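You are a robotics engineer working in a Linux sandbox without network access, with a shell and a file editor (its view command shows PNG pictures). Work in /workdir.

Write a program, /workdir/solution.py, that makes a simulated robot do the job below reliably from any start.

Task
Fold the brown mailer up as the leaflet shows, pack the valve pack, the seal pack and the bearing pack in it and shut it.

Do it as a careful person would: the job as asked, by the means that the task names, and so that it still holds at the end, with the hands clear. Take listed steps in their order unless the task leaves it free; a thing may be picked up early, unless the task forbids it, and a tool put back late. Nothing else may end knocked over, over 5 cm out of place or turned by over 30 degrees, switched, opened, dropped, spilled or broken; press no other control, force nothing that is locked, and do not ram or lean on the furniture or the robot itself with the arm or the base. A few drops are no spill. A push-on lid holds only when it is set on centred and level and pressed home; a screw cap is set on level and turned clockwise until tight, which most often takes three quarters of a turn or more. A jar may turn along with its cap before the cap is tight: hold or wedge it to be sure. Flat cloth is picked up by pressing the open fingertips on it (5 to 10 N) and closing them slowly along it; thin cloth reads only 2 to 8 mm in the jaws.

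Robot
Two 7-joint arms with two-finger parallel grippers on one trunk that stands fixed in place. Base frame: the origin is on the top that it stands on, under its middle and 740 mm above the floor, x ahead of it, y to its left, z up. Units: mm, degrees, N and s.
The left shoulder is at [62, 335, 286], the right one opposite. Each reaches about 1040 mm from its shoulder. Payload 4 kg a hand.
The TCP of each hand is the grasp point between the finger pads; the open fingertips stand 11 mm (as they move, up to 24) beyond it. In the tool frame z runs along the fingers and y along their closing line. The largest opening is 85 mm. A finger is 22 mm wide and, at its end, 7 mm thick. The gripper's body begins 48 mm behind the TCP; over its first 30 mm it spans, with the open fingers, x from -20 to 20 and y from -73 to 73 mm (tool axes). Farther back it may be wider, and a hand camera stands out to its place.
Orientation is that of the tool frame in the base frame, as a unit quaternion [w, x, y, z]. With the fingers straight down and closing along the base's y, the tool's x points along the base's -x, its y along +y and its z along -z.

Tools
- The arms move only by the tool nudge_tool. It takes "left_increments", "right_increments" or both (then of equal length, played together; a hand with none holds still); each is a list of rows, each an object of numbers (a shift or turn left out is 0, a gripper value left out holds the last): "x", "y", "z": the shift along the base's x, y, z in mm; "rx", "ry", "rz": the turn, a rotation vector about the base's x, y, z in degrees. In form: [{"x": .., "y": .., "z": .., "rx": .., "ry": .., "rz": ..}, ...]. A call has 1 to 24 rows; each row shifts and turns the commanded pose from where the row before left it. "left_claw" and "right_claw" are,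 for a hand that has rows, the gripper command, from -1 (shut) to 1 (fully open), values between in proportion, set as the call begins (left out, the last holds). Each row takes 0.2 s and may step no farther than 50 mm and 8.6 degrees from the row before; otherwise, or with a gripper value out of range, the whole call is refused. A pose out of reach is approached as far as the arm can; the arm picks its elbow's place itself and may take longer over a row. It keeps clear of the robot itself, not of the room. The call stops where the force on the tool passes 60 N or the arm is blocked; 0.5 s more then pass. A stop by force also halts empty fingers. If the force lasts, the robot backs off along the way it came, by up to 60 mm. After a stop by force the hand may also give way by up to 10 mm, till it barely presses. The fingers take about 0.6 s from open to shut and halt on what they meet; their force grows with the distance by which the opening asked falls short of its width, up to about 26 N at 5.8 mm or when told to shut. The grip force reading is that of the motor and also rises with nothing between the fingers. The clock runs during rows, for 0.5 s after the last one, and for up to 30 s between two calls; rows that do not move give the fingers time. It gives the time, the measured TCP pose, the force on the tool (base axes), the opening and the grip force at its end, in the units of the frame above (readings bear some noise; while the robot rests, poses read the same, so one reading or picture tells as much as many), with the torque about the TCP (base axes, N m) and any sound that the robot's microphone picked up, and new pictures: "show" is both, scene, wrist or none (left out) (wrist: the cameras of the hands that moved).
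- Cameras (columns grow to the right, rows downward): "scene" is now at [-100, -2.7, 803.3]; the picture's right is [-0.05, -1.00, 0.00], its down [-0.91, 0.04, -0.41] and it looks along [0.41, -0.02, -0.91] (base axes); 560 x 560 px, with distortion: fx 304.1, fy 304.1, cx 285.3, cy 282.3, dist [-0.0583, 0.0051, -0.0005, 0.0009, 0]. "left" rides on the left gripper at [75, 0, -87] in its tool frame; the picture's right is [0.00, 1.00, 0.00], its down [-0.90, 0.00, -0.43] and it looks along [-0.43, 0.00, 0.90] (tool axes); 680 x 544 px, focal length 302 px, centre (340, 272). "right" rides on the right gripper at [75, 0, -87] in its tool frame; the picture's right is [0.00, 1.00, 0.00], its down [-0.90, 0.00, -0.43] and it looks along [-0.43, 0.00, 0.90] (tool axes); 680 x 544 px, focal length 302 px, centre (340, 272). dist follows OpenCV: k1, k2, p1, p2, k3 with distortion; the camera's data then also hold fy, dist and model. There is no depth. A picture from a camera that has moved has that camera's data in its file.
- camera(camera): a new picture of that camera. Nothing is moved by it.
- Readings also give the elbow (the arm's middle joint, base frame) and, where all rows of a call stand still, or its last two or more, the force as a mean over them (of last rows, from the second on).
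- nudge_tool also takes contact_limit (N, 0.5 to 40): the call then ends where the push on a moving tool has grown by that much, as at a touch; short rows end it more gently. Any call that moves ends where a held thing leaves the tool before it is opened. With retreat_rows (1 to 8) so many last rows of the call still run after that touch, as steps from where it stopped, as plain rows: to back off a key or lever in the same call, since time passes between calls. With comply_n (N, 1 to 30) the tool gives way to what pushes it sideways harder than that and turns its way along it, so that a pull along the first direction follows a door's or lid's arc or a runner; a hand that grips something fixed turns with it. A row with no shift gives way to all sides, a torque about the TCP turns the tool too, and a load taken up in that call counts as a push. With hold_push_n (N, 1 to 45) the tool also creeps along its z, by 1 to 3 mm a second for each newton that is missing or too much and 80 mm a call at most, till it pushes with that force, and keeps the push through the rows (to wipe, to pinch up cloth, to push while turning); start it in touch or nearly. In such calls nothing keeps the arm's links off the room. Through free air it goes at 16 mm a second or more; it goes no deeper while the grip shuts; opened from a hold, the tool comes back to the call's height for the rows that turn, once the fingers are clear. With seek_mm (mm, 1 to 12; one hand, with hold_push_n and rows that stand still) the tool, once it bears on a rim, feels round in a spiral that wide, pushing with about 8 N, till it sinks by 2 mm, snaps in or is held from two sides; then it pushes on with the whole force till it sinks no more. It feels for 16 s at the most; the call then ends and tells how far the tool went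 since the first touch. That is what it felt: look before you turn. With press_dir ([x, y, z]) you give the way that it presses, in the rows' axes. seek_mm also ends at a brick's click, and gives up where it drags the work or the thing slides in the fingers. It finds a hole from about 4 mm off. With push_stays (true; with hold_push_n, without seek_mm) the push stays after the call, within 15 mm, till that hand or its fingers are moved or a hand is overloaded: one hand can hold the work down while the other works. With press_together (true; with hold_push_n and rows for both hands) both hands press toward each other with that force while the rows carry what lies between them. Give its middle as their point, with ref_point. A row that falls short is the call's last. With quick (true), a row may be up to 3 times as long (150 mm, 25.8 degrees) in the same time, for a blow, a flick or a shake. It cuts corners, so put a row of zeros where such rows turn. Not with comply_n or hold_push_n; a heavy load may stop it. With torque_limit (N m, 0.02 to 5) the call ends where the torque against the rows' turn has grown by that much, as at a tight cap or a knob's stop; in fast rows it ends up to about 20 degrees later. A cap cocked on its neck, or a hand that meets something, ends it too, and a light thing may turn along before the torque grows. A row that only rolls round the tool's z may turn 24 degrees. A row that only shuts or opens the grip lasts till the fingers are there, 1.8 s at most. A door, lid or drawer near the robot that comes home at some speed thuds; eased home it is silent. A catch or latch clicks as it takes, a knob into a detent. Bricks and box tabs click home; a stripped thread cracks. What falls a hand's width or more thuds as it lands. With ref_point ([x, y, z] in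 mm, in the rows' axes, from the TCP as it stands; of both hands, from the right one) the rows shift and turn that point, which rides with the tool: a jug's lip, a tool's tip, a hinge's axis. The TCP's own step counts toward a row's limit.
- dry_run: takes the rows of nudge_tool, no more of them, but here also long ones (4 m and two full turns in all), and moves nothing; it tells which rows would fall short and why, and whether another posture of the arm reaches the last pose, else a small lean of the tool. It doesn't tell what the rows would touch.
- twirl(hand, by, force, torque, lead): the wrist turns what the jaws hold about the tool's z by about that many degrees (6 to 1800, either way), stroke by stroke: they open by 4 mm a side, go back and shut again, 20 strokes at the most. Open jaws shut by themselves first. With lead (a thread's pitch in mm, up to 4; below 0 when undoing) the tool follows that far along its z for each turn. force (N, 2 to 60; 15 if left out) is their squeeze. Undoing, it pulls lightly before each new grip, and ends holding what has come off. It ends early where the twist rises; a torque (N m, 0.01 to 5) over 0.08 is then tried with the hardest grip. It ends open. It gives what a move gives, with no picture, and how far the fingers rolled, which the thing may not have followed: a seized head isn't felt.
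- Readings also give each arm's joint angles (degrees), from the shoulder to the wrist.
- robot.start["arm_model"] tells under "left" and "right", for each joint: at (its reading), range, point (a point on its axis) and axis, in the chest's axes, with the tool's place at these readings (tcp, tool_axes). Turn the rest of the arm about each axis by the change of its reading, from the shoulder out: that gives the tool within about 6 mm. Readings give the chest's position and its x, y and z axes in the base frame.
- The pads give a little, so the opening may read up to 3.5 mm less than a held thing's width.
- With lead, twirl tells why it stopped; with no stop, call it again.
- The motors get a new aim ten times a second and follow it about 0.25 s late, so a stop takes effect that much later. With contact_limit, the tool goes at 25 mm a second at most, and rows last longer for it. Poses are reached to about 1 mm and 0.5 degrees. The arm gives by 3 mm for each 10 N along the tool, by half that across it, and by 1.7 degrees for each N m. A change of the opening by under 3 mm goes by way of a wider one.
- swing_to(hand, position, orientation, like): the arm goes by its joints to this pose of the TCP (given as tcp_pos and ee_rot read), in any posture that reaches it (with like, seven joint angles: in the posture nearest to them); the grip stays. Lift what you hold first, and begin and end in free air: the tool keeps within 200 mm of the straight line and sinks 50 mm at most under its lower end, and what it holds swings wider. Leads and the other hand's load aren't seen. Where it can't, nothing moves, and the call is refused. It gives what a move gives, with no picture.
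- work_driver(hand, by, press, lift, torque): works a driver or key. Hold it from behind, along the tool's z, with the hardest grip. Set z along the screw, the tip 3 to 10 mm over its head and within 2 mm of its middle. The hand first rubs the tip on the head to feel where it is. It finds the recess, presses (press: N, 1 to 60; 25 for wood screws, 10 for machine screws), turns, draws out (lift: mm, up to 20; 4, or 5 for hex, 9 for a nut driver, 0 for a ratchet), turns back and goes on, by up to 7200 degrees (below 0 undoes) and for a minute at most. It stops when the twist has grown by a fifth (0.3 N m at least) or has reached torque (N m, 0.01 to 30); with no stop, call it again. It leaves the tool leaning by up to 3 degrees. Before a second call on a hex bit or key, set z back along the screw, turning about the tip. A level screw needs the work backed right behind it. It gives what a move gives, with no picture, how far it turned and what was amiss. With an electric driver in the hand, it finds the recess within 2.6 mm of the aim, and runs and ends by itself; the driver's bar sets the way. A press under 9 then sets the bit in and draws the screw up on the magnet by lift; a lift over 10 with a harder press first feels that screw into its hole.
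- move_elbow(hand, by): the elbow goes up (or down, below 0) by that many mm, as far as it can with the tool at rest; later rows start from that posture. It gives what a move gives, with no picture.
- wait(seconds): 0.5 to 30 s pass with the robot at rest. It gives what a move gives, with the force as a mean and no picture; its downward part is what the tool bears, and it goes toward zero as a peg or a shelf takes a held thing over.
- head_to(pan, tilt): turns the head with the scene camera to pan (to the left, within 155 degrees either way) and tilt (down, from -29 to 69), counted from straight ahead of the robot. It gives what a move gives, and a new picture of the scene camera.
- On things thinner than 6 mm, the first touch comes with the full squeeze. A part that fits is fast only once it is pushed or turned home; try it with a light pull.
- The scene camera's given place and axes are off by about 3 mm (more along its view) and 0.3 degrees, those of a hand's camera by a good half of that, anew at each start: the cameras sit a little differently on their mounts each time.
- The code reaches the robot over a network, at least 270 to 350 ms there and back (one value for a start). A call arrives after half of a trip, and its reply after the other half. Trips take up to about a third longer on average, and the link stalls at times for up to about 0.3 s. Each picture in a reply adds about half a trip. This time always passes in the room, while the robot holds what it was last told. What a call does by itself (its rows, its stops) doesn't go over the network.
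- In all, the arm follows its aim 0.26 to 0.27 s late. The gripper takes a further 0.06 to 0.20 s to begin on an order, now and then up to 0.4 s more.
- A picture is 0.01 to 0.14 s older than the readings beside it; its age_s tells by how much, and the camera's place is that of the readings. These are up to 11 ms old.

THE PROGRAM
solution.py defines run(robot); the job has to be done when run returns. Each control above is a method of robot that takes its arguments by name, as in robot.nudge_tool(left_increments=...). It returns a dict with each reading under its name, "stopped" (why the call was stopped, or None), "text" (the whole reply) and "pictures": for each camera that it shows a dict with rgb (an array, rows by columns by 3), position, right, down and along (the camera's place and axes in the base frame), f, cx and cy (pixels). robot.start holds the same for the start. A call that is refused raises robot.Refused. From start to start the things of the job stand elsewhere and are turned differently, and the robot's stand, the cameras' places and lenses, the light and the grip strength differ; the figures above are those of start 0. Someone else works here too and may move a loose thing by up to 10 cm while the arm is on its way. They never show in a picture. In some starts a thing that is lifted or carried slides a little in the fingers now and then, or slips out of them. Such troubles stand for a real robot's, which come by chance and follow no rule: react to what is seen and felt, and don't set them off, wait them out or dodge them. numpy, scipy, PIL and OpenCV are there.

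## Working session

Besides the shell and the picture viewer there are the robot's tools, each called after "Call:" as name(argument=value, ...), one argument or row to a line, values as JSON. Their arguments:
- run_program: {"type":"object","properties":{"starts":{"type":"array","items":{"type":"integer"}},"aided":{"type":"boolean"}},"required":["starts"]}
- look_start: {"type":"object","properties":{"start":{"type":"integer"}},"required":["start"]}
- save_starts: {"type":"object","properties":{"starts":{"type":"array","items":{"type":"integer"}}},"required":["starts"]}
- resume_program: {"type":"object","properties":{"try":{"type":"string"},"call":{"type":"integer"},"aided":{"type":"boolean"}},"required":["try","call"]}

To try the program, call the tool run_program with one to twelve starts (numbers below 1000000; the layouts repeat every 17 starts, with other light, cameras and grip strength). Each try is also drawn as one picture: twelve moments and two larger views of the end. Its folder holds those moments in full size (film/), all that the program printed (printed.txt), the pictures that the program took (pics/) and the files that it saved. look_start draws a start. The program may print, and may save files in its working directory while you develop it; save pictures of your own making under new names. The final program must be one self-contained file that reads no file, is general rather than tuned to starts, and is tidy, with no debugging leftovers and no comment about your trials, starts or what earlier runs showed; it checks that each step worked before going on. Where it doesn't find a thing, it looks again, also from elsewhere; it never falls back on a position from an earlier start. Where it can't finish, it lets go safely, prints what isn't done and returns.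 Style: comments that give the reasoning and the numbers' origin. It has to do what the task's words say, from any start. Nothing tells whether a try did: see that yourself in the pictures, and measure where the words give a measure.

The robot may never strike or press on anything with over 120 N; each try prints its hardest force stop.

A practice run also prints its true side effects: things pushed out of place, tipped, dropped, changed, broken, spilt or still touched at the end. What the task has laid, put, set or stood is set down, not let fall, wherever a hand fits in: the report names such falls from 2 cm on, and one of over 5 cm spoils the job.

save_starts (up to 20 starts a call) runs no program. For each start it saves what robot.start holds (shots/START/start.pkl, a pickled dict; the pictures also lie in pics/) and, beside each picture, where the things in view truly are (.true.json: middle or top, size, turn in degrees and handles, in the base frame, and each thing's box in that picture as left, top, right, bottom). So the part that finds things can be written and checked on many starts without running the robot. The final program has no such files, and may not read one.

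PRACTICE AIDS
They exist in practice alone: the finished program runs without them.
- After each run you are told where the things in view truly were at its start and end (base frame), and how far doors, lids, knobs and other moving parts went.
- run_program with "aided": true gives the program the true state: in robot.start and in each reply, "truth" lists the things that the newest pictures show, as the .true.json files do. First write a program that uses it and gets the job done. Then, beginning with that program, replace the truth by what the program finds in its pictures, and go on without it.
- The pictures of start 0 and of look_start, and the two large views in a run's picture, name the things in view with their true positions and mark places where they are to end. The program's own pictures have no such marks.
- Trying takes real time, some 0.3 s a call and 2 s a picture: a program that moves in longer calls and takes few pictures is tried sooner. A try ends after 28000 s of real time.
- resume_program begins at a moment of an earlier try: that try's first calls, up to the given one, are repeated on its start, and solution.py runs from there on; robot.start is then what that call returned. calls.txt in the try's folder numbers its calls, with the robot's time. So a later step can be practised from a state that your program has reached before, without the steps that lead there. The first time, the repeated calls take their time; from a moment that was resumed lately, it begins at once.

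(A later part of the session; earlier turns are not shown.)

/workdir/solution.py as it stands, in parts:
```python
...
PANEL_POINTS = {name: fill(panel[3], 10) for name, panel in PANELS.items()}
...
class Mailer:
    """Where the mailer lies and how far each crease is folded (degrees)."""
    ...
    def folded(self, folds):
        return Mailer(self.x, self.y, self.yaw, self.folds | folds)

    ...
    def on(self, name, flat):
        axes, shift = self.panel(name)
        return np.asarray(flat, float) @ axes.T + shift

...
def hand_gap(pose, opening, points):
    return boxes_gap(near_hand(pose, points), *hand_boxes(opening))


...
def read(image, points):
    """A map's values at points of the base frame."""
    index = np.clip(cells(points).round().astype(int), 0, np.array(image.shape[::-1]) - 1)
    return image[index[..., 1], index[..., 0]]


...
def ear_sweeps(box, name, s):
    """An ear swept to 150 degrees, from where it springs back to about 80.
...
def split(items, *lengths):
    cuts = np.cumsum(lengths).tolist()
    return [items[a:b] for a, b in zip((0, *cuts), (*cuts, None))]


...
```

```bash
cd /workdir; sed -n '/def elbow/,$p' dev/core.py; sed -n 1,75p dev/rig.py
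```

```text
    def elbow(self, q):
        swing, lean = q[..., 0] * self.signs[0], q[..., 1]
        return self.shoulder + self.upper * np.stack([sin(lean) * cos(swing), sin(lean) * sin(swing), cos(lean)], -1)

    def balls(self, pose, q, opening):
        """The whole arm as balls (x, y, z, radius), from its foot to the fingers."""
        place, axes = pose
        chain = [self.shoulder * (1, 1, 0.1) + 0 * place, self.shoulder + 0 * place, self.elbow(q),
                 place - self.tool * axes[..., 2], place - 150 * axes[..., 2]]
        links = [a + (b - a) * k / n for a, b, n in zip(chain, chain[1:], (5, 8, 7, 5)) for k in range(n)]
        y, z = opening / 2, reach(opening)
        hand = np.array([(0, 0, -150, 42), (0, 0, -120, 42), (0, 0, -75, 32), (-44, 0, -102, 26),
                         (82, 0, -98, 28), (60, 24, -155, 30), (60, -24, -155, 30)]
                        + [(0, s * a, b, r) for s in (1, -1) for a, b, r in
                           [(48 + y / 4, -68, 24), (y + 16, z - 52, 21), (y + 6, z - 26, 14), (y + 4, z - 8, 13)]])
        middles = np.concatenate([np.stack(links, -2), hand[:, :3] @ np.swapaxes(axes, -1, -2) + place[..., None, :]], -2)
        # The links are 46 mm round; the shoulder's and elbow's housings stand out farther.
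        radii = np.array([65 if k in (5, 13) else 46 for k in range(len(links))] + list(hand[:, 3]))
        return np.concatenate([middles, radii[:, None] + 0 * middles[..., :1]], -1)


def ball_gap(arms, other):
    """Gap from each of a stack of ball sets to all the other balls."""
    other = other.reshape(-1, 4)
    apart = (cdist(arms[..., :3].reshape(-1, 3), other[:, :3]) - other[:, 3]).min(1)
    return (apart.reshape(arms.shape[:-1]) - arms[..., 3]).min(-1)


def post_gap(points):
    """Distance to the head's post: a foot 50 mm round the origin and a rod that leans back."""
    x, y, z = np.moveaxis(points, -1, 0)
    foot = np.sqrt((x - 10) ** 2 + y ** 2 + np.maximum(z - 90, 0) ** 2) - 50
    return np.minimum(foot, np.hypot(x + (z - 100) / 5, y) - 30)


# Roughly how many mm the hand's farthest part moves for a degree of each joint.
JOINT_MM = np.array([8, 9, 0, 8, 5, 5, 2])


class Trouble(Exception):
    """A step did not work and cannot be put right."""


class Slip(Trouble):
    """A move went wrong; after a new look it may be tried again."""


def increments(poses):
    rows = []
    for a, b in zip(poses, poses[1:]):
        values = np.concatenate([b[0] - a[0], Rotation.from_matrix(b[1] @ a[1].T).as_rotvec(degrees=True)])
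        rows.append(dict(zip(("x", "y", "z", "rx", "ry", "rz"), values.round(5).tolist())))
    return rows


class Rig:
    """Both arms: keeps their commanded poses, plays paths and plans free moves."""

    def __init__(self, robot):
        self.robot, self.reply = robot, robot.start
        self.arms = {h: Arm(robot.start, h) for h in HANDS}
        self.aim = {h: self.commanded(h) for h in HANDS}
        self.opening = {h: 85.0 for h in HANDS}
        self.obstacles = [post_gap]
        self.pressing, self.gripping, self.laden = set(), set(), set()

    # -- readings

    def pose(self, hand):
        w, x, y, z = self.reply[hand + "_ee_rot"]
        return np.array(self.reply[hand + "_tcp_pos"], float), Rotation.from_quat([x, y, z, w]).as_matrix()

    def point(self, hand, part):
        place, axes = self.pose(hand)
        return place + axes @ np.asarray(part, float)

    def force(self, hand):
        return np.array(self.reply[hand + "_contact_force"], float)

    def commanded(self, hand):
        """Where the hand is aimed: a load pushes it back by 0.3 mm a newton along the tool and half that across it."""
        place, axes = self.pose(hand)
        force = self.force(hand) @ axes
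        return place - axes @ (force * (0.15, 0.15, 0.3)) * (np.linalg.norm(force) > 3), axes

    def width(self, hand):
        return self.reply[hand + "_gripper_width"]

    def joint_places(self, hand):
        start = self.robot.start
        model = start["arm_model"][hand]
        points, axes = np.array(model["point"], float), np.array(model["axis"], float)
        for k, angle in enumerate(np.subtract(self.reply[hand + "_joint angles"], model["at"])):
            spin = turn(unit(axes[k]), angle)
            points[k:], axes[k:] = (points[k:] - points[k]) @ spin.T + points[k], axes[k:] @ spin.T
        return points @ np.array(start["chest axes"]) + start["chest position"]

    def picture(self, camera):
        return self.robot.camera(camera=camera)["pictures"][camera]

    def turn_head(self, pan, tilt):
        self.reply = self.robot.head_to(pan=float(pan), tilt=float(tilt))
        return self.reply["pictures"]["scene"]

    def wait(self, seconds):
        self.reply = self.robot.wait(seconds=seconds)

    # -- plain moves
```

```bash
cd /workdir; cat dev/place.py; cat dev/scene.py
```

```text
# ---------------------------------------------------------------- choosing

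# The wrist's place among an arm's balls, and the height from which a pack is approached.
WRIST, HOVER = 20, 85.0
Pairing = collections.namedtuple("Pairing", "score hand plan hold", defaults=[None])
# Room (mm) to leave round the card: as planned, and when the mailer turns out a little otherwise. Obstacles are drawn 8 mm too big.
AT_A_PINCH = (8, -6)
# The poses of a tipping plan during which the other hand holds the back wall.
HELD = slice(2 + len(LEFT_OFF), 2 + len(LEFT_OFF) + len(TIP_UP))
Tow = collections.namedtuple("Tow", "grip way aside")


def twist(plan, hold):
    """Cost of pushing past the holding finger: the blank turns under it at about 0.9 N m."""
    if plan.push is None:
        return 0
    lever = np.cross(plan.poses[1][0] - hold.poses[-1][0], plan.push)[2]
    return (BITE_N * lever / 220) ** 2


class Chooser:
    """Picks the plans that the arms can follow in this room, and the places on the table where they can."""

    def __init__(self, rig, room):
        self.rig, self.room = rig, room
        flat = Mailer(0, 0, 0)
        self.prising, self.tipping = prising_up(flat, "front"), tipping(flat)
        self.grips = [Pairing(0, hand, plan) for plan in front_grips(flat.folded({"back": 76})) for hand in HANDS]

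    def ranked(self, hand, plans, paths):
        """(score, plan, balls) for the plans whose stacked paths this arm can follow, best first."""
        if not plans:
            return []
        arm = self.rig.arms[hand]
        room, balls = self.rig.survey(hand, paths, plans[0].opening)
        room = np.minimum(room.min(1), 30)
        way = np.abs(arm.joints((paths[0][:, 0], paths[1][:, 0])) - arm.joints(self.rig.aim[hand])).max(1)
        score = room - [plan.cost for plan in plans] - way / 40
        return [(score[k], plans[k], balls[k]) for k in np.argsort(-score) if room[k] > 0]

    def pairings(self, step, box, held=lambda hand, hold: False, shared=slice(None)):
        """The ways in which one arm works while the other holds (through the shared part of the plan), best first."""
        # A press beyond the table's edge would tip the mailer.
        holding = [hold for hold in step.holds if self.room.table.inside(box.to_base(hold.poses[-1][0])) > 12]
        if not (step.plans and holding):
            return []
        paths, rests = placed(box, [plan.poses for plan in step.plans]), placed(box, [hold.poses[-1:] for hold in holding])
        found = []
        for hand in HANDS:
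            helps = self.ranked(OTHER[hand], holding, rests)
            if not helps:
                continue
            still = np.array([balls[0] for *_, balls in helps])
            for score, plan, balls in self.ranked(hand, step.plans, paths)[:12]:
                gaps = ball_gap(still, balls[shared][::-2])
                # Crossed wrists can trap each other between the card and the post.
                crossed = (still[:, WRIST, 1] - balls[shared][:, WRIST, 1].mean()) * (1 if hand == "left" else -1)
                options = [Pairing(score + own - 30 + min(g - 25, 0) + 12 * held(OTHER[hand], hold) - twist(plan, hold)
                                   - max(c + 30, 0) / 6, hand, plan, hold)
                           for (own, hold, _), g, c in zip(helps, gaps, crossed) if g > 2]
                found += sorted(options, key=lambda option: -option.score)[:1]
        return sorted(found, key=lambda option: -option.score)

    def card_gap(self, states):
        """Least distance from the card to the fixed things. Flat, it slides under the post and the arms' feet."""
        points = np.vstack([state.to_base(state.points()[::5]) for state in states])
        raised = points[points[:, 2] > 15]
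        feet = cdist(raised[:, :2], [arm.shoulder[:2] for arm in self.rig.arms.values()]) - 55
        return min(self.room.gap(points).min(), post_gap(raised).min(initial=99), feet.min(initial=99))

    def can_slide(self, way, spare=8):
        """Whether the card stays well on the table and keeps clear, or as clear as it starts."""
        return (all(self.room.table.inside(state.to_base(MIDDLE)) > 25 for state in way)
                and self.card_gap(way[1:]) > min(self.card_gap(way[:1]) - 1, spare))

    def work_places(self):
        """Places for the folding, easiest first, as a rehearsal finds; the search grows less choosy as it goes on.

        Both arms reach all sides best with the lid toward the robot, 345 mm out."""
        steps = list(rehearsal())
        shapes, found = [box for box, _ in steps[::4]], []
        pressed = [(u, v, 0) for u in (-FLOOR_U, FLOOR_U) for v in (-20, FLOOR_V)]
        places = sorted(itertools.product(range(285, 426, 20), range(-320, 321, 40), range(42, 139, 12)),
                        key=lambda place: np.linalg.norm(np.subtract(place, (345, 0, 90)) * (2, 1, 3)))
        places = (place for place in places if self.room.table.inside(Mailer(*place).to_base(pressed)).min() > 0
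                  and self.card_gap([shape.moved(*place) for shape in shapes]) > 8)
        least = 250
        for count, place in enumerate(places):
            loss = 0
            for k, (box, step) in enumerate(steps):
                loss += min((max(20 - way.score, 0) ** 2 / 20 for way in self.pairings(step, box.moved(*place))), default=np.inf)
                if loss > least:
                    steps.insert(0, steps.pop(k))
                    break
            else:
                least = loss
                found.insert(0, Mailer(*place))
            if least < 12 + count / 5:
                break
        return found

    def tips(self, box, least=0):
        """Pairings for tipping the floor here; the holding hand leaves when the floor stands upright."""
        return [way for way in self.pairings(self.tipping, box, shared=HELD) if way.score > least and any(self.waits(box, way))]

    def waits(self, box, way):
        """Places for the holding hand to wait in while the other goes on tipping."""
        return self.rig.asides(OTHER[way.hand], self.rig.survey(way.hand, box.place(stack(way.plan.poses[HELD.stop:])), 0)[1])

    def can_leave(self, box, way):
        """Whether the holding hand finds a way out past the upright floor and the other arm."""
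        upright = tipping_states(box)[len(TIP_UP) - 1]
        other = self.rig.survey(way.hand, box.place(stack(way.plan.poses[HELD][-1:])), 0)[1]
        return any(self.rig.free_path(OTHER[way.hand], box.place(way.hold.poses[0]), aside, other, upright.to_base(upright.points()), 0)
                   for aside in itertools.islice(self.waits(box, way), 2))

    def tipping_places(self, work):
        """Places for tipping the floor and the best way at each, nearest first: the lid, rising with it, has to miss the post."""
        states = tipping_states(work)[-7:]
        places = [Mailer(*work.to_base((u, v, 0))[:2], work.yaw + spin)
                  for u in range(-280, 281, 35) for v in range(-90, 121, 15) for spin in range(-75, 76, 15)]
        for box in sorted(places, key=lambda box: apart(box, work)):
            way = [state.moved(box.x, box.y, box.yaw) for state in states]
            if (self.room.table.inside(box.to_base([(-FLOOR_U, 50, 0), (FLOOR_U, 50, 0)])).min() > 10
                    and self.card_gap(way[1:3]) > 10 and self.card_gap(way) > 10
                    and (tips := self.tips(box)) and self.tow(way[-1], work, self.grips)):
                yield box, tips[0]

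    def places(self, box):
        """Where to do the folding and where to tip the floor: the easier and the shorter the ways, the better."""
        for work in self.work_places():
            options = []
            for tip, way in self.tipping_places(work):
                options.append((min(way.score, 14) - apart(tip, work) / 25 - apart(tip, box) / 100, tip, way))
                if way.score >= 14 or len(options) > 24:
                    break
            for _, tip, way in sorted(options, key=lambda option: -option[0])[:8]:
                if self.can_leave(tip, way):
                    return work, tip
        raise Trouble("there is no room to work on the mailer")

    def tow(self, box, goal, grips, spares=(8,)):
        """The first way found of drawing the blank to the goal by its front wall with one of these grips."""
        bows = [(0, 0)] + [far * heading(deg)[:2] for far in (50, 110) for deg in range(0, 360, 45)]
        for spare, bow, long_way in itertools.product(spares, bows, (False, True)[:1 + (abs(wrap(goal.yaw - box.yaw)) > 140)]):
            way, options = towed(box.folded({"front": CARRIED}), goal, bow, long_way), []
            for grip in grips if self.can_slide(way, spare) else []:
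                approach, carrying, *leaving = grip.plan.poses[:2 + len(LEFT_OFF)]
                path = [box.place(approach), *(state.place(carrying) for state in way), *map(goal.place, leaving)]
                for score, _, balls in self.ranked(grip.hand, [grip.plan], tuple(part[None] for part in stack(path))):
                    options.append((score + grip.score, score, grip, balls))
            for _, score, grip, balls in sorted(options, key=lambda option: -option[0]):
                aside = self.rig.parked(OTHER[grip.hand], balls)
                if aside and score > spare - 8:
                    return Tow(grip, way, aside)

    def hauls(self, box, tip, work):
        """Tows to try in turn. On the way to the tipping place, grips that also serve there come first."""
        for grips in [self.grips] if tip is None else [self.tips(tip, -12), self.grips if apart(box, tip) > 20 else []]:
            for _ in range(4):
                tow = grips and self.tow(box, tip or work, grips, AT_A_PINCH)
                if not tow:
                    break
                if not tow.grip.hold or self.can_leave(tip, tow.grip):
                    yield tow
                grips = [grip for grip in grips if grip is not tow.grip]

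    def direct_way(self, box, goal):
        """The states of a tow to the goal, if the front wall is up or can be prised up here."""
        if box.folds["front"] < 40:
            lifted = [box.folded({"front": a}) for a in (40, 80, 115)]
            if self.card_gap(lifted) < min(self.card_gap([box]) - 1, 4) or not self.pairings(self.prising, box):
                return None
        tow = self.tow(box, goal, self.grips)
        return tow and tow.way

    def swing(self, box, goal):
        """(pivot, angle, states) for a turn of the flat blank after which it can be towed, or at least lies nearer."""
        pivots = [(u, v) for u in (-80, 0, 80) for v in (-40, 30, 100, 170, 235)] + [(u, 0) for u in (-205, -145, 145, 205)]
        turns = []
        for pivot, sense in itertools.product(pivots, (1, -1)):
            way = [box]
            for angle in range(10 * sense, 151 * sense, 10 * sense):
                way = way + [swung(box, pivot, angle)]
                if not self.can_slide([box, way[-1]]):
                    break
                turns.append((pivot, angle, way))
        nearer = None
        for pivot, angle, way in sorted(turns, key=lambda item: apart(item[2][-1], goal))[:150]:
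            onward = self.direct_way(way[-1], goal)
            if (onward or not nearer) and any(option.score > 0 for option in self.pairings(swinging(box, pivot, angle), box)):
                if onward:
                    return pivot, angle, way + onward
                nearer = pivot, angle, way
        return nearer

    def carries(self, pack, targets, box):
        """(hand, grasp, target) for the ways of moving a pack to one of these poses, best first."""
        walls, options = box.to_base(box.points(without=["floor"])), []
        targets = [(rank, (place, axes @ turn(W, spin))) for rank, (place, axes) in enumerate(targets) for spin in (0, 180)]
        for hand, grasp, (rank, target) in itertools.product(HANDS, grasps(pack), targets):
            take, down = within(pack.pose(), grasp.poses[0]), within(target, grasp.poses[0])
            paths = [stack([shifted(pose, HOVER * W), pose]) for pose in (take, down)]
            room = min(self.rig.survey(hand, path, grasp.opening)[0].min() for path in paths)
            if room > 0 and hand_gap(down, grasp.jaws[0] + 10, walls) > -1 and hand_gap(take, grasp.opening, walls) > -1:
                joints = [self.rig.arms[hand].joints(pose) for pose in (take, down)]
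                options.append((min(room, 30) - grasp.cost - abs(joints[0] - joints[1]).max() / 20 - rank, hand, grasp, target))
        return [option[1:] for option in sorted(options, key=lambda option: -option[0])]

    def spare_places(self, pack, taken):
        """Poses on the table, well clear of the taken cells, where a hand can grip the pack upright: near it, and rather in front."""
        places = MAP[::8, ::8].reshape(-1, 2)
        places = places[(self.room.table.inside(places) > 70) & (read(cv2.distanceTransform(1 - taken, cv2.DIST_L2, 5), places) * CELL > 60)]
        found = []
        for x, y in sorted(places, key=lambda place: np.hypot(*(place - pack[:2])) + max(120 - place[0], 0)):
            for hand, arm in self.rig.arms.items():
                out = unit((x, y, 0) - arm.shoulder * (1, 1, 0))
                pose = np.array([x, y, 0]), frame(W, out)
                if self.rig.survey(hand, stack([put(pose[0] + w * W, frame(-W, out)) for w in (90, 8)]), 70)[0].min() > 25:
                    found.append(pose)
            if len(found) > 9:
                break
        return found


def apart(one, other):
    """How far the floor's farthest corner is from where it is in the other state."""
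    corners = CORNERS * (FLOOR_U, FLOOR_V, 0)
    return np.linalg.norm(one.to_base(corners) - other.to_base(corners), axis=1).max()


def swept_by(states, mm):
    """The cells of the map within so many mm of the card in these states."""
    return grown(painted([face for state in states for face in state.faces()[::2]]), round(mm / CELL)).astype(np.uint8)


def placed(box, paths):
    """Paths of equal length in the mailer frame as stacked poses in the base frame."""
    return box.place(tuple(map(np.array, zip(*map(stack, paths)))))


# --------------------------------------------------------------- the scene

# A pack counts as found from SURE on. A fit is poor if more than STRAY of its outline shows no card;
# the finished box is smaller, and its shaded inside shows little colour.
SURE, STRAY = 0.5, 0.06
# Degrees by which a fold may be off: of a panel that was just worked on, and of one that is locked in.
MOVED, LOCKED = 15.0, 1.5
# The same in mm for the place: of a mailer that was held or left alone, and of one that has slid.
STAYED, SLID = 1.5, 6.0


def is_good(fit):
    return fit.stray < STRAY * (1 + fit.box.rolled()) and fit.edges > 60


class Scene:
    """What is known of the room, the mailer and the packs that lie about, and the looks that keep it true."""

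    def __init__(self, rig):
        self.rig, self.eyes = rig, Eyes(rig)
        self.room, self.box, self.packs = None, None, {}
        # box is the mailer as expected, seen the mailer at the last look.
        self.seen, self.in_doubt, self.doubts = None, False, {}

    def cloud(self, without=None):
        """Points on all that a hand could brush."""
        return np.vstack([self.box.to_base(self.box.points()), *(pack.points() for name, pack in self.packs.items() if name != without)])

    def head_view(self, pan, tilt=60):
        return self.eyes.view("scene", self.rig.turn_head(pan, tilt))

    def head_to(self, point):
        """The head turns about an axis 160 mm behind the origin, 800 mm up."""
        x, y = point[0] + 160, point[1]
        return self.head_view(np.degrees(np.arctan2(y, x)), min(np.degrees(np.arctan2(800, np.hypot(x, y) - 60)), 68))

    def panorama(self):
        return [self.head_view(pan) for pan in (-125, -60, 125, 60, 0)]

    def survey(self):
        rig, eyes = self.rig, self.eyes
        views = [eyes.view(camera, rig.robot.start["pictures"][camera]) for camera in CAMERA_NAMES]
        for hand in HANDS:
            rig.take_posture(hand, 25)
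        for _ in range(2):
            views += self.panorama()
            table = find_table([view for view in views if view.camera == "scene"])
            self.box = table and find_blank(views, table)
            if self.box:
                break
            # The arms may hide it: they go straight up, and all cameras look again.
            rig.play({hand: [shifted(rig.aim[hand], 120 * W)] for hand in HANDS})
            views += [eyes.view(hand) for hand in HANDS]
        else:
            raise Trouble("the mailer is not in sight")
        eyes.learn_colours(views, self.box)
        fit = eyes.fit(views, self.box, {}, 8)
        eyes.adopt(fit)
        self.box = self.seen = fit.box
        self.room = Room([view for view in views if view.camera == "scene"], table, self.box)
        rig.obstacles.append(lambda points: self.room.gap(points))
        # From where they wait, the arms hide other parts of the table.
        self.park()
        views += [self.head_to(foot) for foot, *_ in self.room.leaflets if foot[0] > 0] + [eyes.view(hand) for hand in HANDS]
        self.room = Room([view for view in views if view.camera == "scene"], table, self.box)
        self.find_packs(PACK_SIZES, itertools.chain([views], self.tour()))

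    def park(self, hands=HANDS):
        return self.rig.go({hand: pose for hand in hands if (pose := self.rig.parked(hand))}, self.cloud())

    def expect(self, folds, doubt=MOVED):
        """Take these creases to be folded about so till the next look. Those that were never bent stay flat."""
        self.box = self.box.folded(folds)
        self.doubts |= {name: doubt for name, angle in folds.items() if angle}

    def look(self):
        """Find the mailer's place and folds anew, starting from what is expected."""
        eyes = self.eyes
        views = [self.head_to(self.box.origin), *map(eyes.view, HANDS)]
        fit, slid = (self.fitted(views, self.box, far) for far in (STAYED, SLID))
        if slid.edges > 1.15 * fit.edges and agreement(views, slid.box) > agreement(views, fit.box):
            fit = slid
        if is_good(fit) and fit.edges > 150 and not any(self.box.folds[ear] for ear in EARS):
            eyes.adopt(fit)
        guesses = self.other_guesses(views)
        while not is_good(fit) and (guess := next(guesses, None)):
            fit = max(fit, self.fitted(views, guess, SLID), key=lambda fit: agreement(views, fit.box))
        # Card creeps, a panel may still lean on the finger that bent it, and what stays hidden stays in doubt.
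        self.doubts |= {name: max(np.hypot(fit.spread[name], 3.5), 0.6 * doubt) for name, doubt in self.doubts.items()
                        if doubt > LOCKED and fit.spread[name] < 3.3}
        self.doubts = {name: doubt for name, doubt in self.doubts.items() if name not in EARS}
        self.box, self.seen, self.in_doubt = fit.box, fit.box, not is_good(fit)
        return self.box

    def other_guesses(self, views):
        """The last step may have come to nothing, the mailer may have slid, or someone may have moved it."""
        if self.seen is not self.box:
            yield self.seen
        yield climbed(views, self.box, (24, 12, 6, 3))
        if not any(self.seen.folds.values()) and (blank := find_blank(views, self.room.table)):
            yield blank.folded(self.box.folds)
        yield climbed(views, sought(views, self.box), (24, 12, 6, 3))

    def fitted(self, views, guess, far):
        """The better of two fits: from the guess, and from the folds that a sweep of each doubtful panel finds."""
        other = guess
        for name in PANELS:
            if self.doubts.get(name, 0) > MOVED / 2:
                found = swept(views, other, name)
                # From 45 degrees on an ear is seen against other card; then the way it was folded tells more than its outline.
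                if name not in EARS or found.folds[name] < 45:
                    other = found
        guesses = [guess, other][:1 + (max(abs(other.folds[name] - guess.folds[name]) for name in PANELS) > 10)]
        loose = {name: min(doubt, 4) if name in EARS else doubt for name, doubt in self.doubts.items()}
        fits = [self.eyes.fit(views, box, loose, far) for box in guesses]
        return max(fits, key=lambda fit: agreement(views, fit.box))

    def tour(self):
        """Views from ever new places: each hand looks into the box, if that stands, and down all round its arm's foot."""
        places = [(hand, self.rig.overhead(hand, bearing, 380, 240)) for bearing in (0, 65, -50, 130) for hand in HANDS]
        if self.box.rolled():
            inside = [(hand, self.box.place(((0, 0, 130), frame(-W, side)))) for hand in HANDS for side in (U, -U, -V)]
            places.insert(0, max(inside, key=lambda item: self.rig.survey(item[0], stack(item[1:]), 85)[0][0]))
        for hand, pose in places:
            if self.rig.go({hand: pose}, self.cloud()):
                yield [self.eyes.view(hand), self.head_to(pose[0])]

    def search(self, name, last=None):
        """A pack, looked for from where the hands are and then from elsewhere; it may have been moved or have tumbled."""
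        rig = self.rig
        near = last[:2] if last else min((rig.pose(hand)[0] for hand in HANDS), key=lambda place: place[2])
        views = [*map(self.eyes.view, HANDS), self.head_to(near)]
        pack, odds = fit_pack(views, name, [last[:2]], tumbled=last.size != PACK_SIZES[name]) if last else (None, 0)
        if odds > SURE:
            self.packs[name] = pack
        else:
            self.find_packs([name], itertools.chain([views], self.tour()), tumbled=True)
        return self.packs.get(name)

    def find_packs(self, names, looks, tumbled=False):
        """Go on looking till each of these packs has been seen well; failing that, the best sight of it counts."""
        sure = dict.fromkeys(names, 0)
        for name in names:
            self.packs.pop(name, None)
        for views in looks:
            seeds = pack_seeds(views, self.room.open)
            for name in [name for name in names if sure[name] < SURE]:
                pack, odds = fit_pack(views, name, seeds, tumbled=tumbled)
                if pack and odds > sure[name]:
                    self.packs[name], sure[name] = pack, odds
            if min(sure.values()) >= SURE:
                return
```

```bash
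cd /workdir; cp -r dev /tmp/dev_052; ls runs | tail -14; cat dev/q22.py; cat dev/mk.sh; grep -n "carry\|set_down\|reach\|itself" runs/052_start11/log.txt | tail -12; tail -22 runs/052_start11/log.txt | cut -c1-260
```

```text
050_start9
051_start4
052_start0
052_start10
052_start11
052_start12
052_start13
052_start14
052_start15
052_start2
052_start5
052_start6
052_start7
052_start8
# compact print of the log after the n-th line that starts with a label
import sys,re
label,n,count=sys.argv[1],int(sys.argv[2]),int(sys.argv[3])
for d in sys.argv[4:]:
    L=open(f'/workdir/runs/{d}/log.txt').read().split('\n'); idx=[i for i,l in enumerate(L) if l.startswith(label)]
    if len(idx)<n: continue
    i=idx[n-1]; j=next((k for k in range(i+1,len(L)) if L[k][:1] not in ' '),len(L)); part=L[i+1:j]
    w=max([k for k,l in enumerate(part) if l.startswith('  way')],default=0); out=[]
    for l in part[w:][:count]:
        l=re.sub(r'\[(\d+) \d+s\]',r'\1',l); l=re.sub(r' (n\d+ cpu [\d.]+|edges \d+ stray [\d.]+)','',l); l=re.sub(r'\. ?(?=[ \]])','',l); l=re.sub(r'\s+',' ',l).replace('[ ','[').replace('stopped in ','STOP ').replace('the force on the tool','F')
        out.append(l.strip()[:150])
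    print('==',d,'|',' | '.join(out))
cd /workdir; export OMP_NUM_THREADS=1 OPENBLAS_NUM_THREADS=1
echo "$@" | tr ' ' '\n' | xargs -P2 -I{} sh -c 'timeout 500 python3 -u dev/mock.py {} > mock/{}.out 2>&1'
for n in "$@"; do cat mock/$n.out; done | sed 's/fold_ear_be+ fold_ear_fe+ fold_ear_be- fold_ear_fe-/EARS/; s/prise_i+ bend_outer_lifting_1 prise_i- bend_outer_lifting_-1/SIDES/; s/fold_wing_1 fold_wing_-1 bend_tuck_folding/FLAPS/; s/overfold EARS SIDES roll_1 roll_-1/BOX/; s/_spare_places/-sp/g; s/_berths/-IN/g; s/carry_//g; s/prise_front haul drag tip_floor drag/WALLS/' | cut -c1-500
10:carry bearing pack spare_places [17 51s]
21:    [29 109s] r[552. 104.  98.] F[-0.7  0.3 -0.1] w34.8 right hand out of reach, approached as far as the arm can: row 16 (row 16: the arm would m
22:    [30 110s] r[552. 103.  94.] F[-0.2 -0.3 -1.1] w34.8 right hand out of reach, approached as far as the arm can: row 2 (row 2: the arm would mee
35:    self.carry(name, self.spare_places)
43:  File "solution.py", line 2566, in carry
    self.clear_way(work, tip)
    ~~~~~~~~~~~~~~^^^^^^^^^^^
  File "solution.py", line 2493, in clear_way
    self.carry(name, self.spare_places)
    ~~~~~~~~~~^^^^^^^^^^^^^^^^^^^^^^^^^
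  File "solution.py", line 2694, in <lambda>
    old=getattr(cls,name); setattr(cls,name,lambda s,*a,**k: f(old,s,*a,**k))
                                                             ~^^^^^^^^^^^^^^
  File "solution.py", line 2762, in _
    try: return old(s,*a)
                ~~~^^^^^^
  File "solution.py", line 2566, in carry
    if not rig.go({hand: shifted(within(target, grasp.poses[0]), HOVER * W)}, scene.cloud()):
           ~~~~~~^^^^^^^^^^^^^^^^^^^^^^^^^^^^^^^^^^^^^^^^^^^^^^^^^^^^^^^^^^^^^^^^^^^^^^^^^^^
  File "solution.py", line 682, in go
    self.raise_elbow(hand, 25)
    ~~~~~~~~~~~~~~~~^^^^^^^^^^
  File "solution.py", line 2694, in <lambda>
    old=getattr(cls,name); setattr(cls,name,lambda s,*a,**k: f(old,s,*a,**k))
                                                             ~^^^^^^^^^^^^^^
TypeError: _() takes 3 positional arguments but 4 were given
```

```bash
cd /workdir; cat > /tmp/t.py <<'E'
exec(open('/workdir/solution.py').read().split('# ---- development helpers')[0])
for back in (70,76):
  box=Mailer(0,0,0,{'front':76,'back':back})
  for s in (1,):
    plans=ear_sweeps(box,'back ear',s)
    wing=[box.folded({'back':back+d}) for d in (-6,0,6)]
    for p in plans:
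        a=p.poses[0][1]; c=a[:,0]; b=p.poses[-1][1]
        L=lambda a:f"({np.degrees(np.arctan2(-a[0,2],-a[2,2])):.0f},{np.degrees(np.arcsin(np.clip(-a[1,2],-1,1))):.0f})"
        g=[min(hand_gap(q,0,w.on(('wing',s),PANEL_POINTS['wing',s])) for q in p.poses) for w in wing]
        print(back,L(a),L(b),'+-'[int(c[np.abs(c[:2]).argmax()]<0)]+'uv'[np.abs(c[:2]).argmax()],round(p.cost,1),np.round(g,1))
E
python3 /tmp/t.py
```

```text
70 (36,-0) (24,-0) -v 2.1 [ 8.5  7.5 -0.4]
70 (24,-11) (12,-12) +u 2.4 [19.3 14.2  5.3]
70 (24,-11) (12,-12) -u 2.4 [19.3 14.2  2.3]
70 (37,-10) (24,-11) -v 3.6 [13.8 10.6  5.6]
70 (37,-10) (24,-11) +u 3.6 [22.  11.5  0.8]
70 (37,-10) (24,-11) -u 3.6 [22.  11.5  0.8]
70 (13,-23) (13,-23) -v 3.3 [ 7.5  3.2 -3.1]
70 (13,-23) (13,-23) +v 3.3 [ 7.5  3.2 -3.1]
70 (13,-23) (13,-23) +u 3.3 [5.5 7.4 6.4]
70 (13,-23) (13,-23) -u 3.3 [5.5 7.4 6.4]
70 (26,-22) (13,-23) -v 3.9 [15.2  8.1 -2. ]
70 (26,-22) (13,-23) +v 3.9 [15.2  8.1 -2. ]
70 (26,-22) (13,-23) +u 3.9 [18.  19.8 13.8]
70 (26,-22) (13,-23) -u 3.9 [18.  19.8 13.8]
70 (38,-19) (26,-22) -v 5.1 [23.4 14.9  9.5]
70 (38,-19) (26,-22) +v 5.1 [23.4 14.9  5.2]
70 (38,-19) (26,-22) +u 5.1 [25.  25.  15.1]
70 (38,-19) (26,-22) -u 5.1 [25.  25.  15.1]
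70 (13,-23) (12,-14) -v 3.3 [ 7.5  3.2 -3.1]
70 (13,-23) (12,-14) +v 3.3 [ 7.5  3.2 -8. ]
70 (13,-23) (12,-14) +u 3.3 [5.5 7.4 4.1]
70 (13,-23) (12,-14) -u 3.3 [5.5 7.4 4.1]
70 (26,-22) (12,-14) -v 3.9 [15.2  8.1 -2. ]
70 (26,-22) (12,-14) +v 3.9 [15.2  5.8 -8. ]
70 (26,-22) (12,-14) +u 3.9 [18.  19.   8.1]
70 (26,-22) (12,-14) -u 3.9 [18.  19.   8.1]
70 (38,-19) (25,-13) -v 5.1 [23.4 14.9  9.5]
70 (38,-19) (25,-13) +u 5.1 [24.6 13.7  2.7]
70 (38,-19) (25,-13) -u 5.1 [24.6 13.7  2.7]
70 (37,10) (24,-0) -v 3.6 [ 6.5  6.2 -1.8]
70 (24,-0) (12,-14) +u 4.4 [13.9  4.5  3.1]
70 (36,-0) (25,-13) -v 5.6 [8.5 7.5 6.1]
70 (36,-0) (25,-13) +u 5.6 [24.6 13.7  2.7]
70 (36,-0) (25,-13) -u 5.6 [18.1  5.5  1.4]
76 (36,-0) (24,-0) -v 2.1 [ 6.2  2.9 -8.9]
76 (12,-12) (12,-12) +u 1.8 [ 7.8  2.3 -8. ]
76 (12,-12) (12,-12) -u 1.8 [ 7.8  2.3 -8.6]
76 (24,-11) (12,-12) +u 2.4 [15.6  5.8 -1.4]
76 (24,-11) (12,-12) -u 2.4 [15.6  5.8 -6.4]
76 (37,-10) (24,-11) -v 3.6 [10.2  6.9  5.9]
76 (37,-10) (24,-11) +u 3.6 [14.1  4.3 -5.5]
76 (37,-10) (24,-11) -u 3.6 [14.1  4.3 -5.5]
76 (13,-23) (13,-23) +u 3.3 [6.3 8.  3.2]
76 (13,-23) (13,-23) -u 3.3 [6.3 8.  3.2]
76 (26,-22) (13,-23) -v 3.9 [12.6  4.1 -3.5]
76 (26,-22) (13,-23) +v 3.9 [12.6  4.1 -3.5]
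76 (26,-22) (13,-23) +u 3.9 [18.8 16.  10.2]
76 (26,-22) (13,-23) -u 3.9 [18.8 16.  10.2]
76 (38,-19) (26,-22) -v 5.1 [20.2 10.4  8.7]
76 (38,-19) (26,-22) +v 5.1 [20.2  6.9 -3.5]
76 (38,-19) (26,-22) +u 5.1 [25.  18.8  7.1]
76 (38,-19) (26,-22) -u 5.1 [25.  18.8  7.1]
76 (13,-23) (12,-14) +u 3.3 [6.3 6.8 0.8]
76 (13,-23) (12,-14) -u 3.3 [6.3 6.8 0.8]
76 (26,-22) (12,-14) -v 3.9 [12.6  4.1 -3.5]
76 (26,-22) (12,-14) +u 3.9 [18.8 10.6  0.8]
76 (26,-22) (12,-14) -u 3.9 [18.8 10.6  0.8]
76 (38,-19) (25,-13) -v 5.1 [20.2 10.4  8.7]
76 (38,-19) (25,-13) +u 5.1 [16.7  6.7 -3.3]
76 (38,-19) (25,-13) -u 5.1 [16.7  6.7 -3.3]
76 (37,10) (24,-0) -v 3.6 [ 5.8  2.5 -8.9]
76 (24,-0) (12,-14) +u 4.4 [ 5.5  4.9 -3. ]
76 (36,-0) (25,-13) -v 5.6 [6.2 6.2 5.6]
76 (36,-0) (25,-13) +u 5.6 [16.7  6.7 -3.3]
76 (36,-0) (25,-13) -u 5.6 [ 9.2  4.8 -3.3]
```

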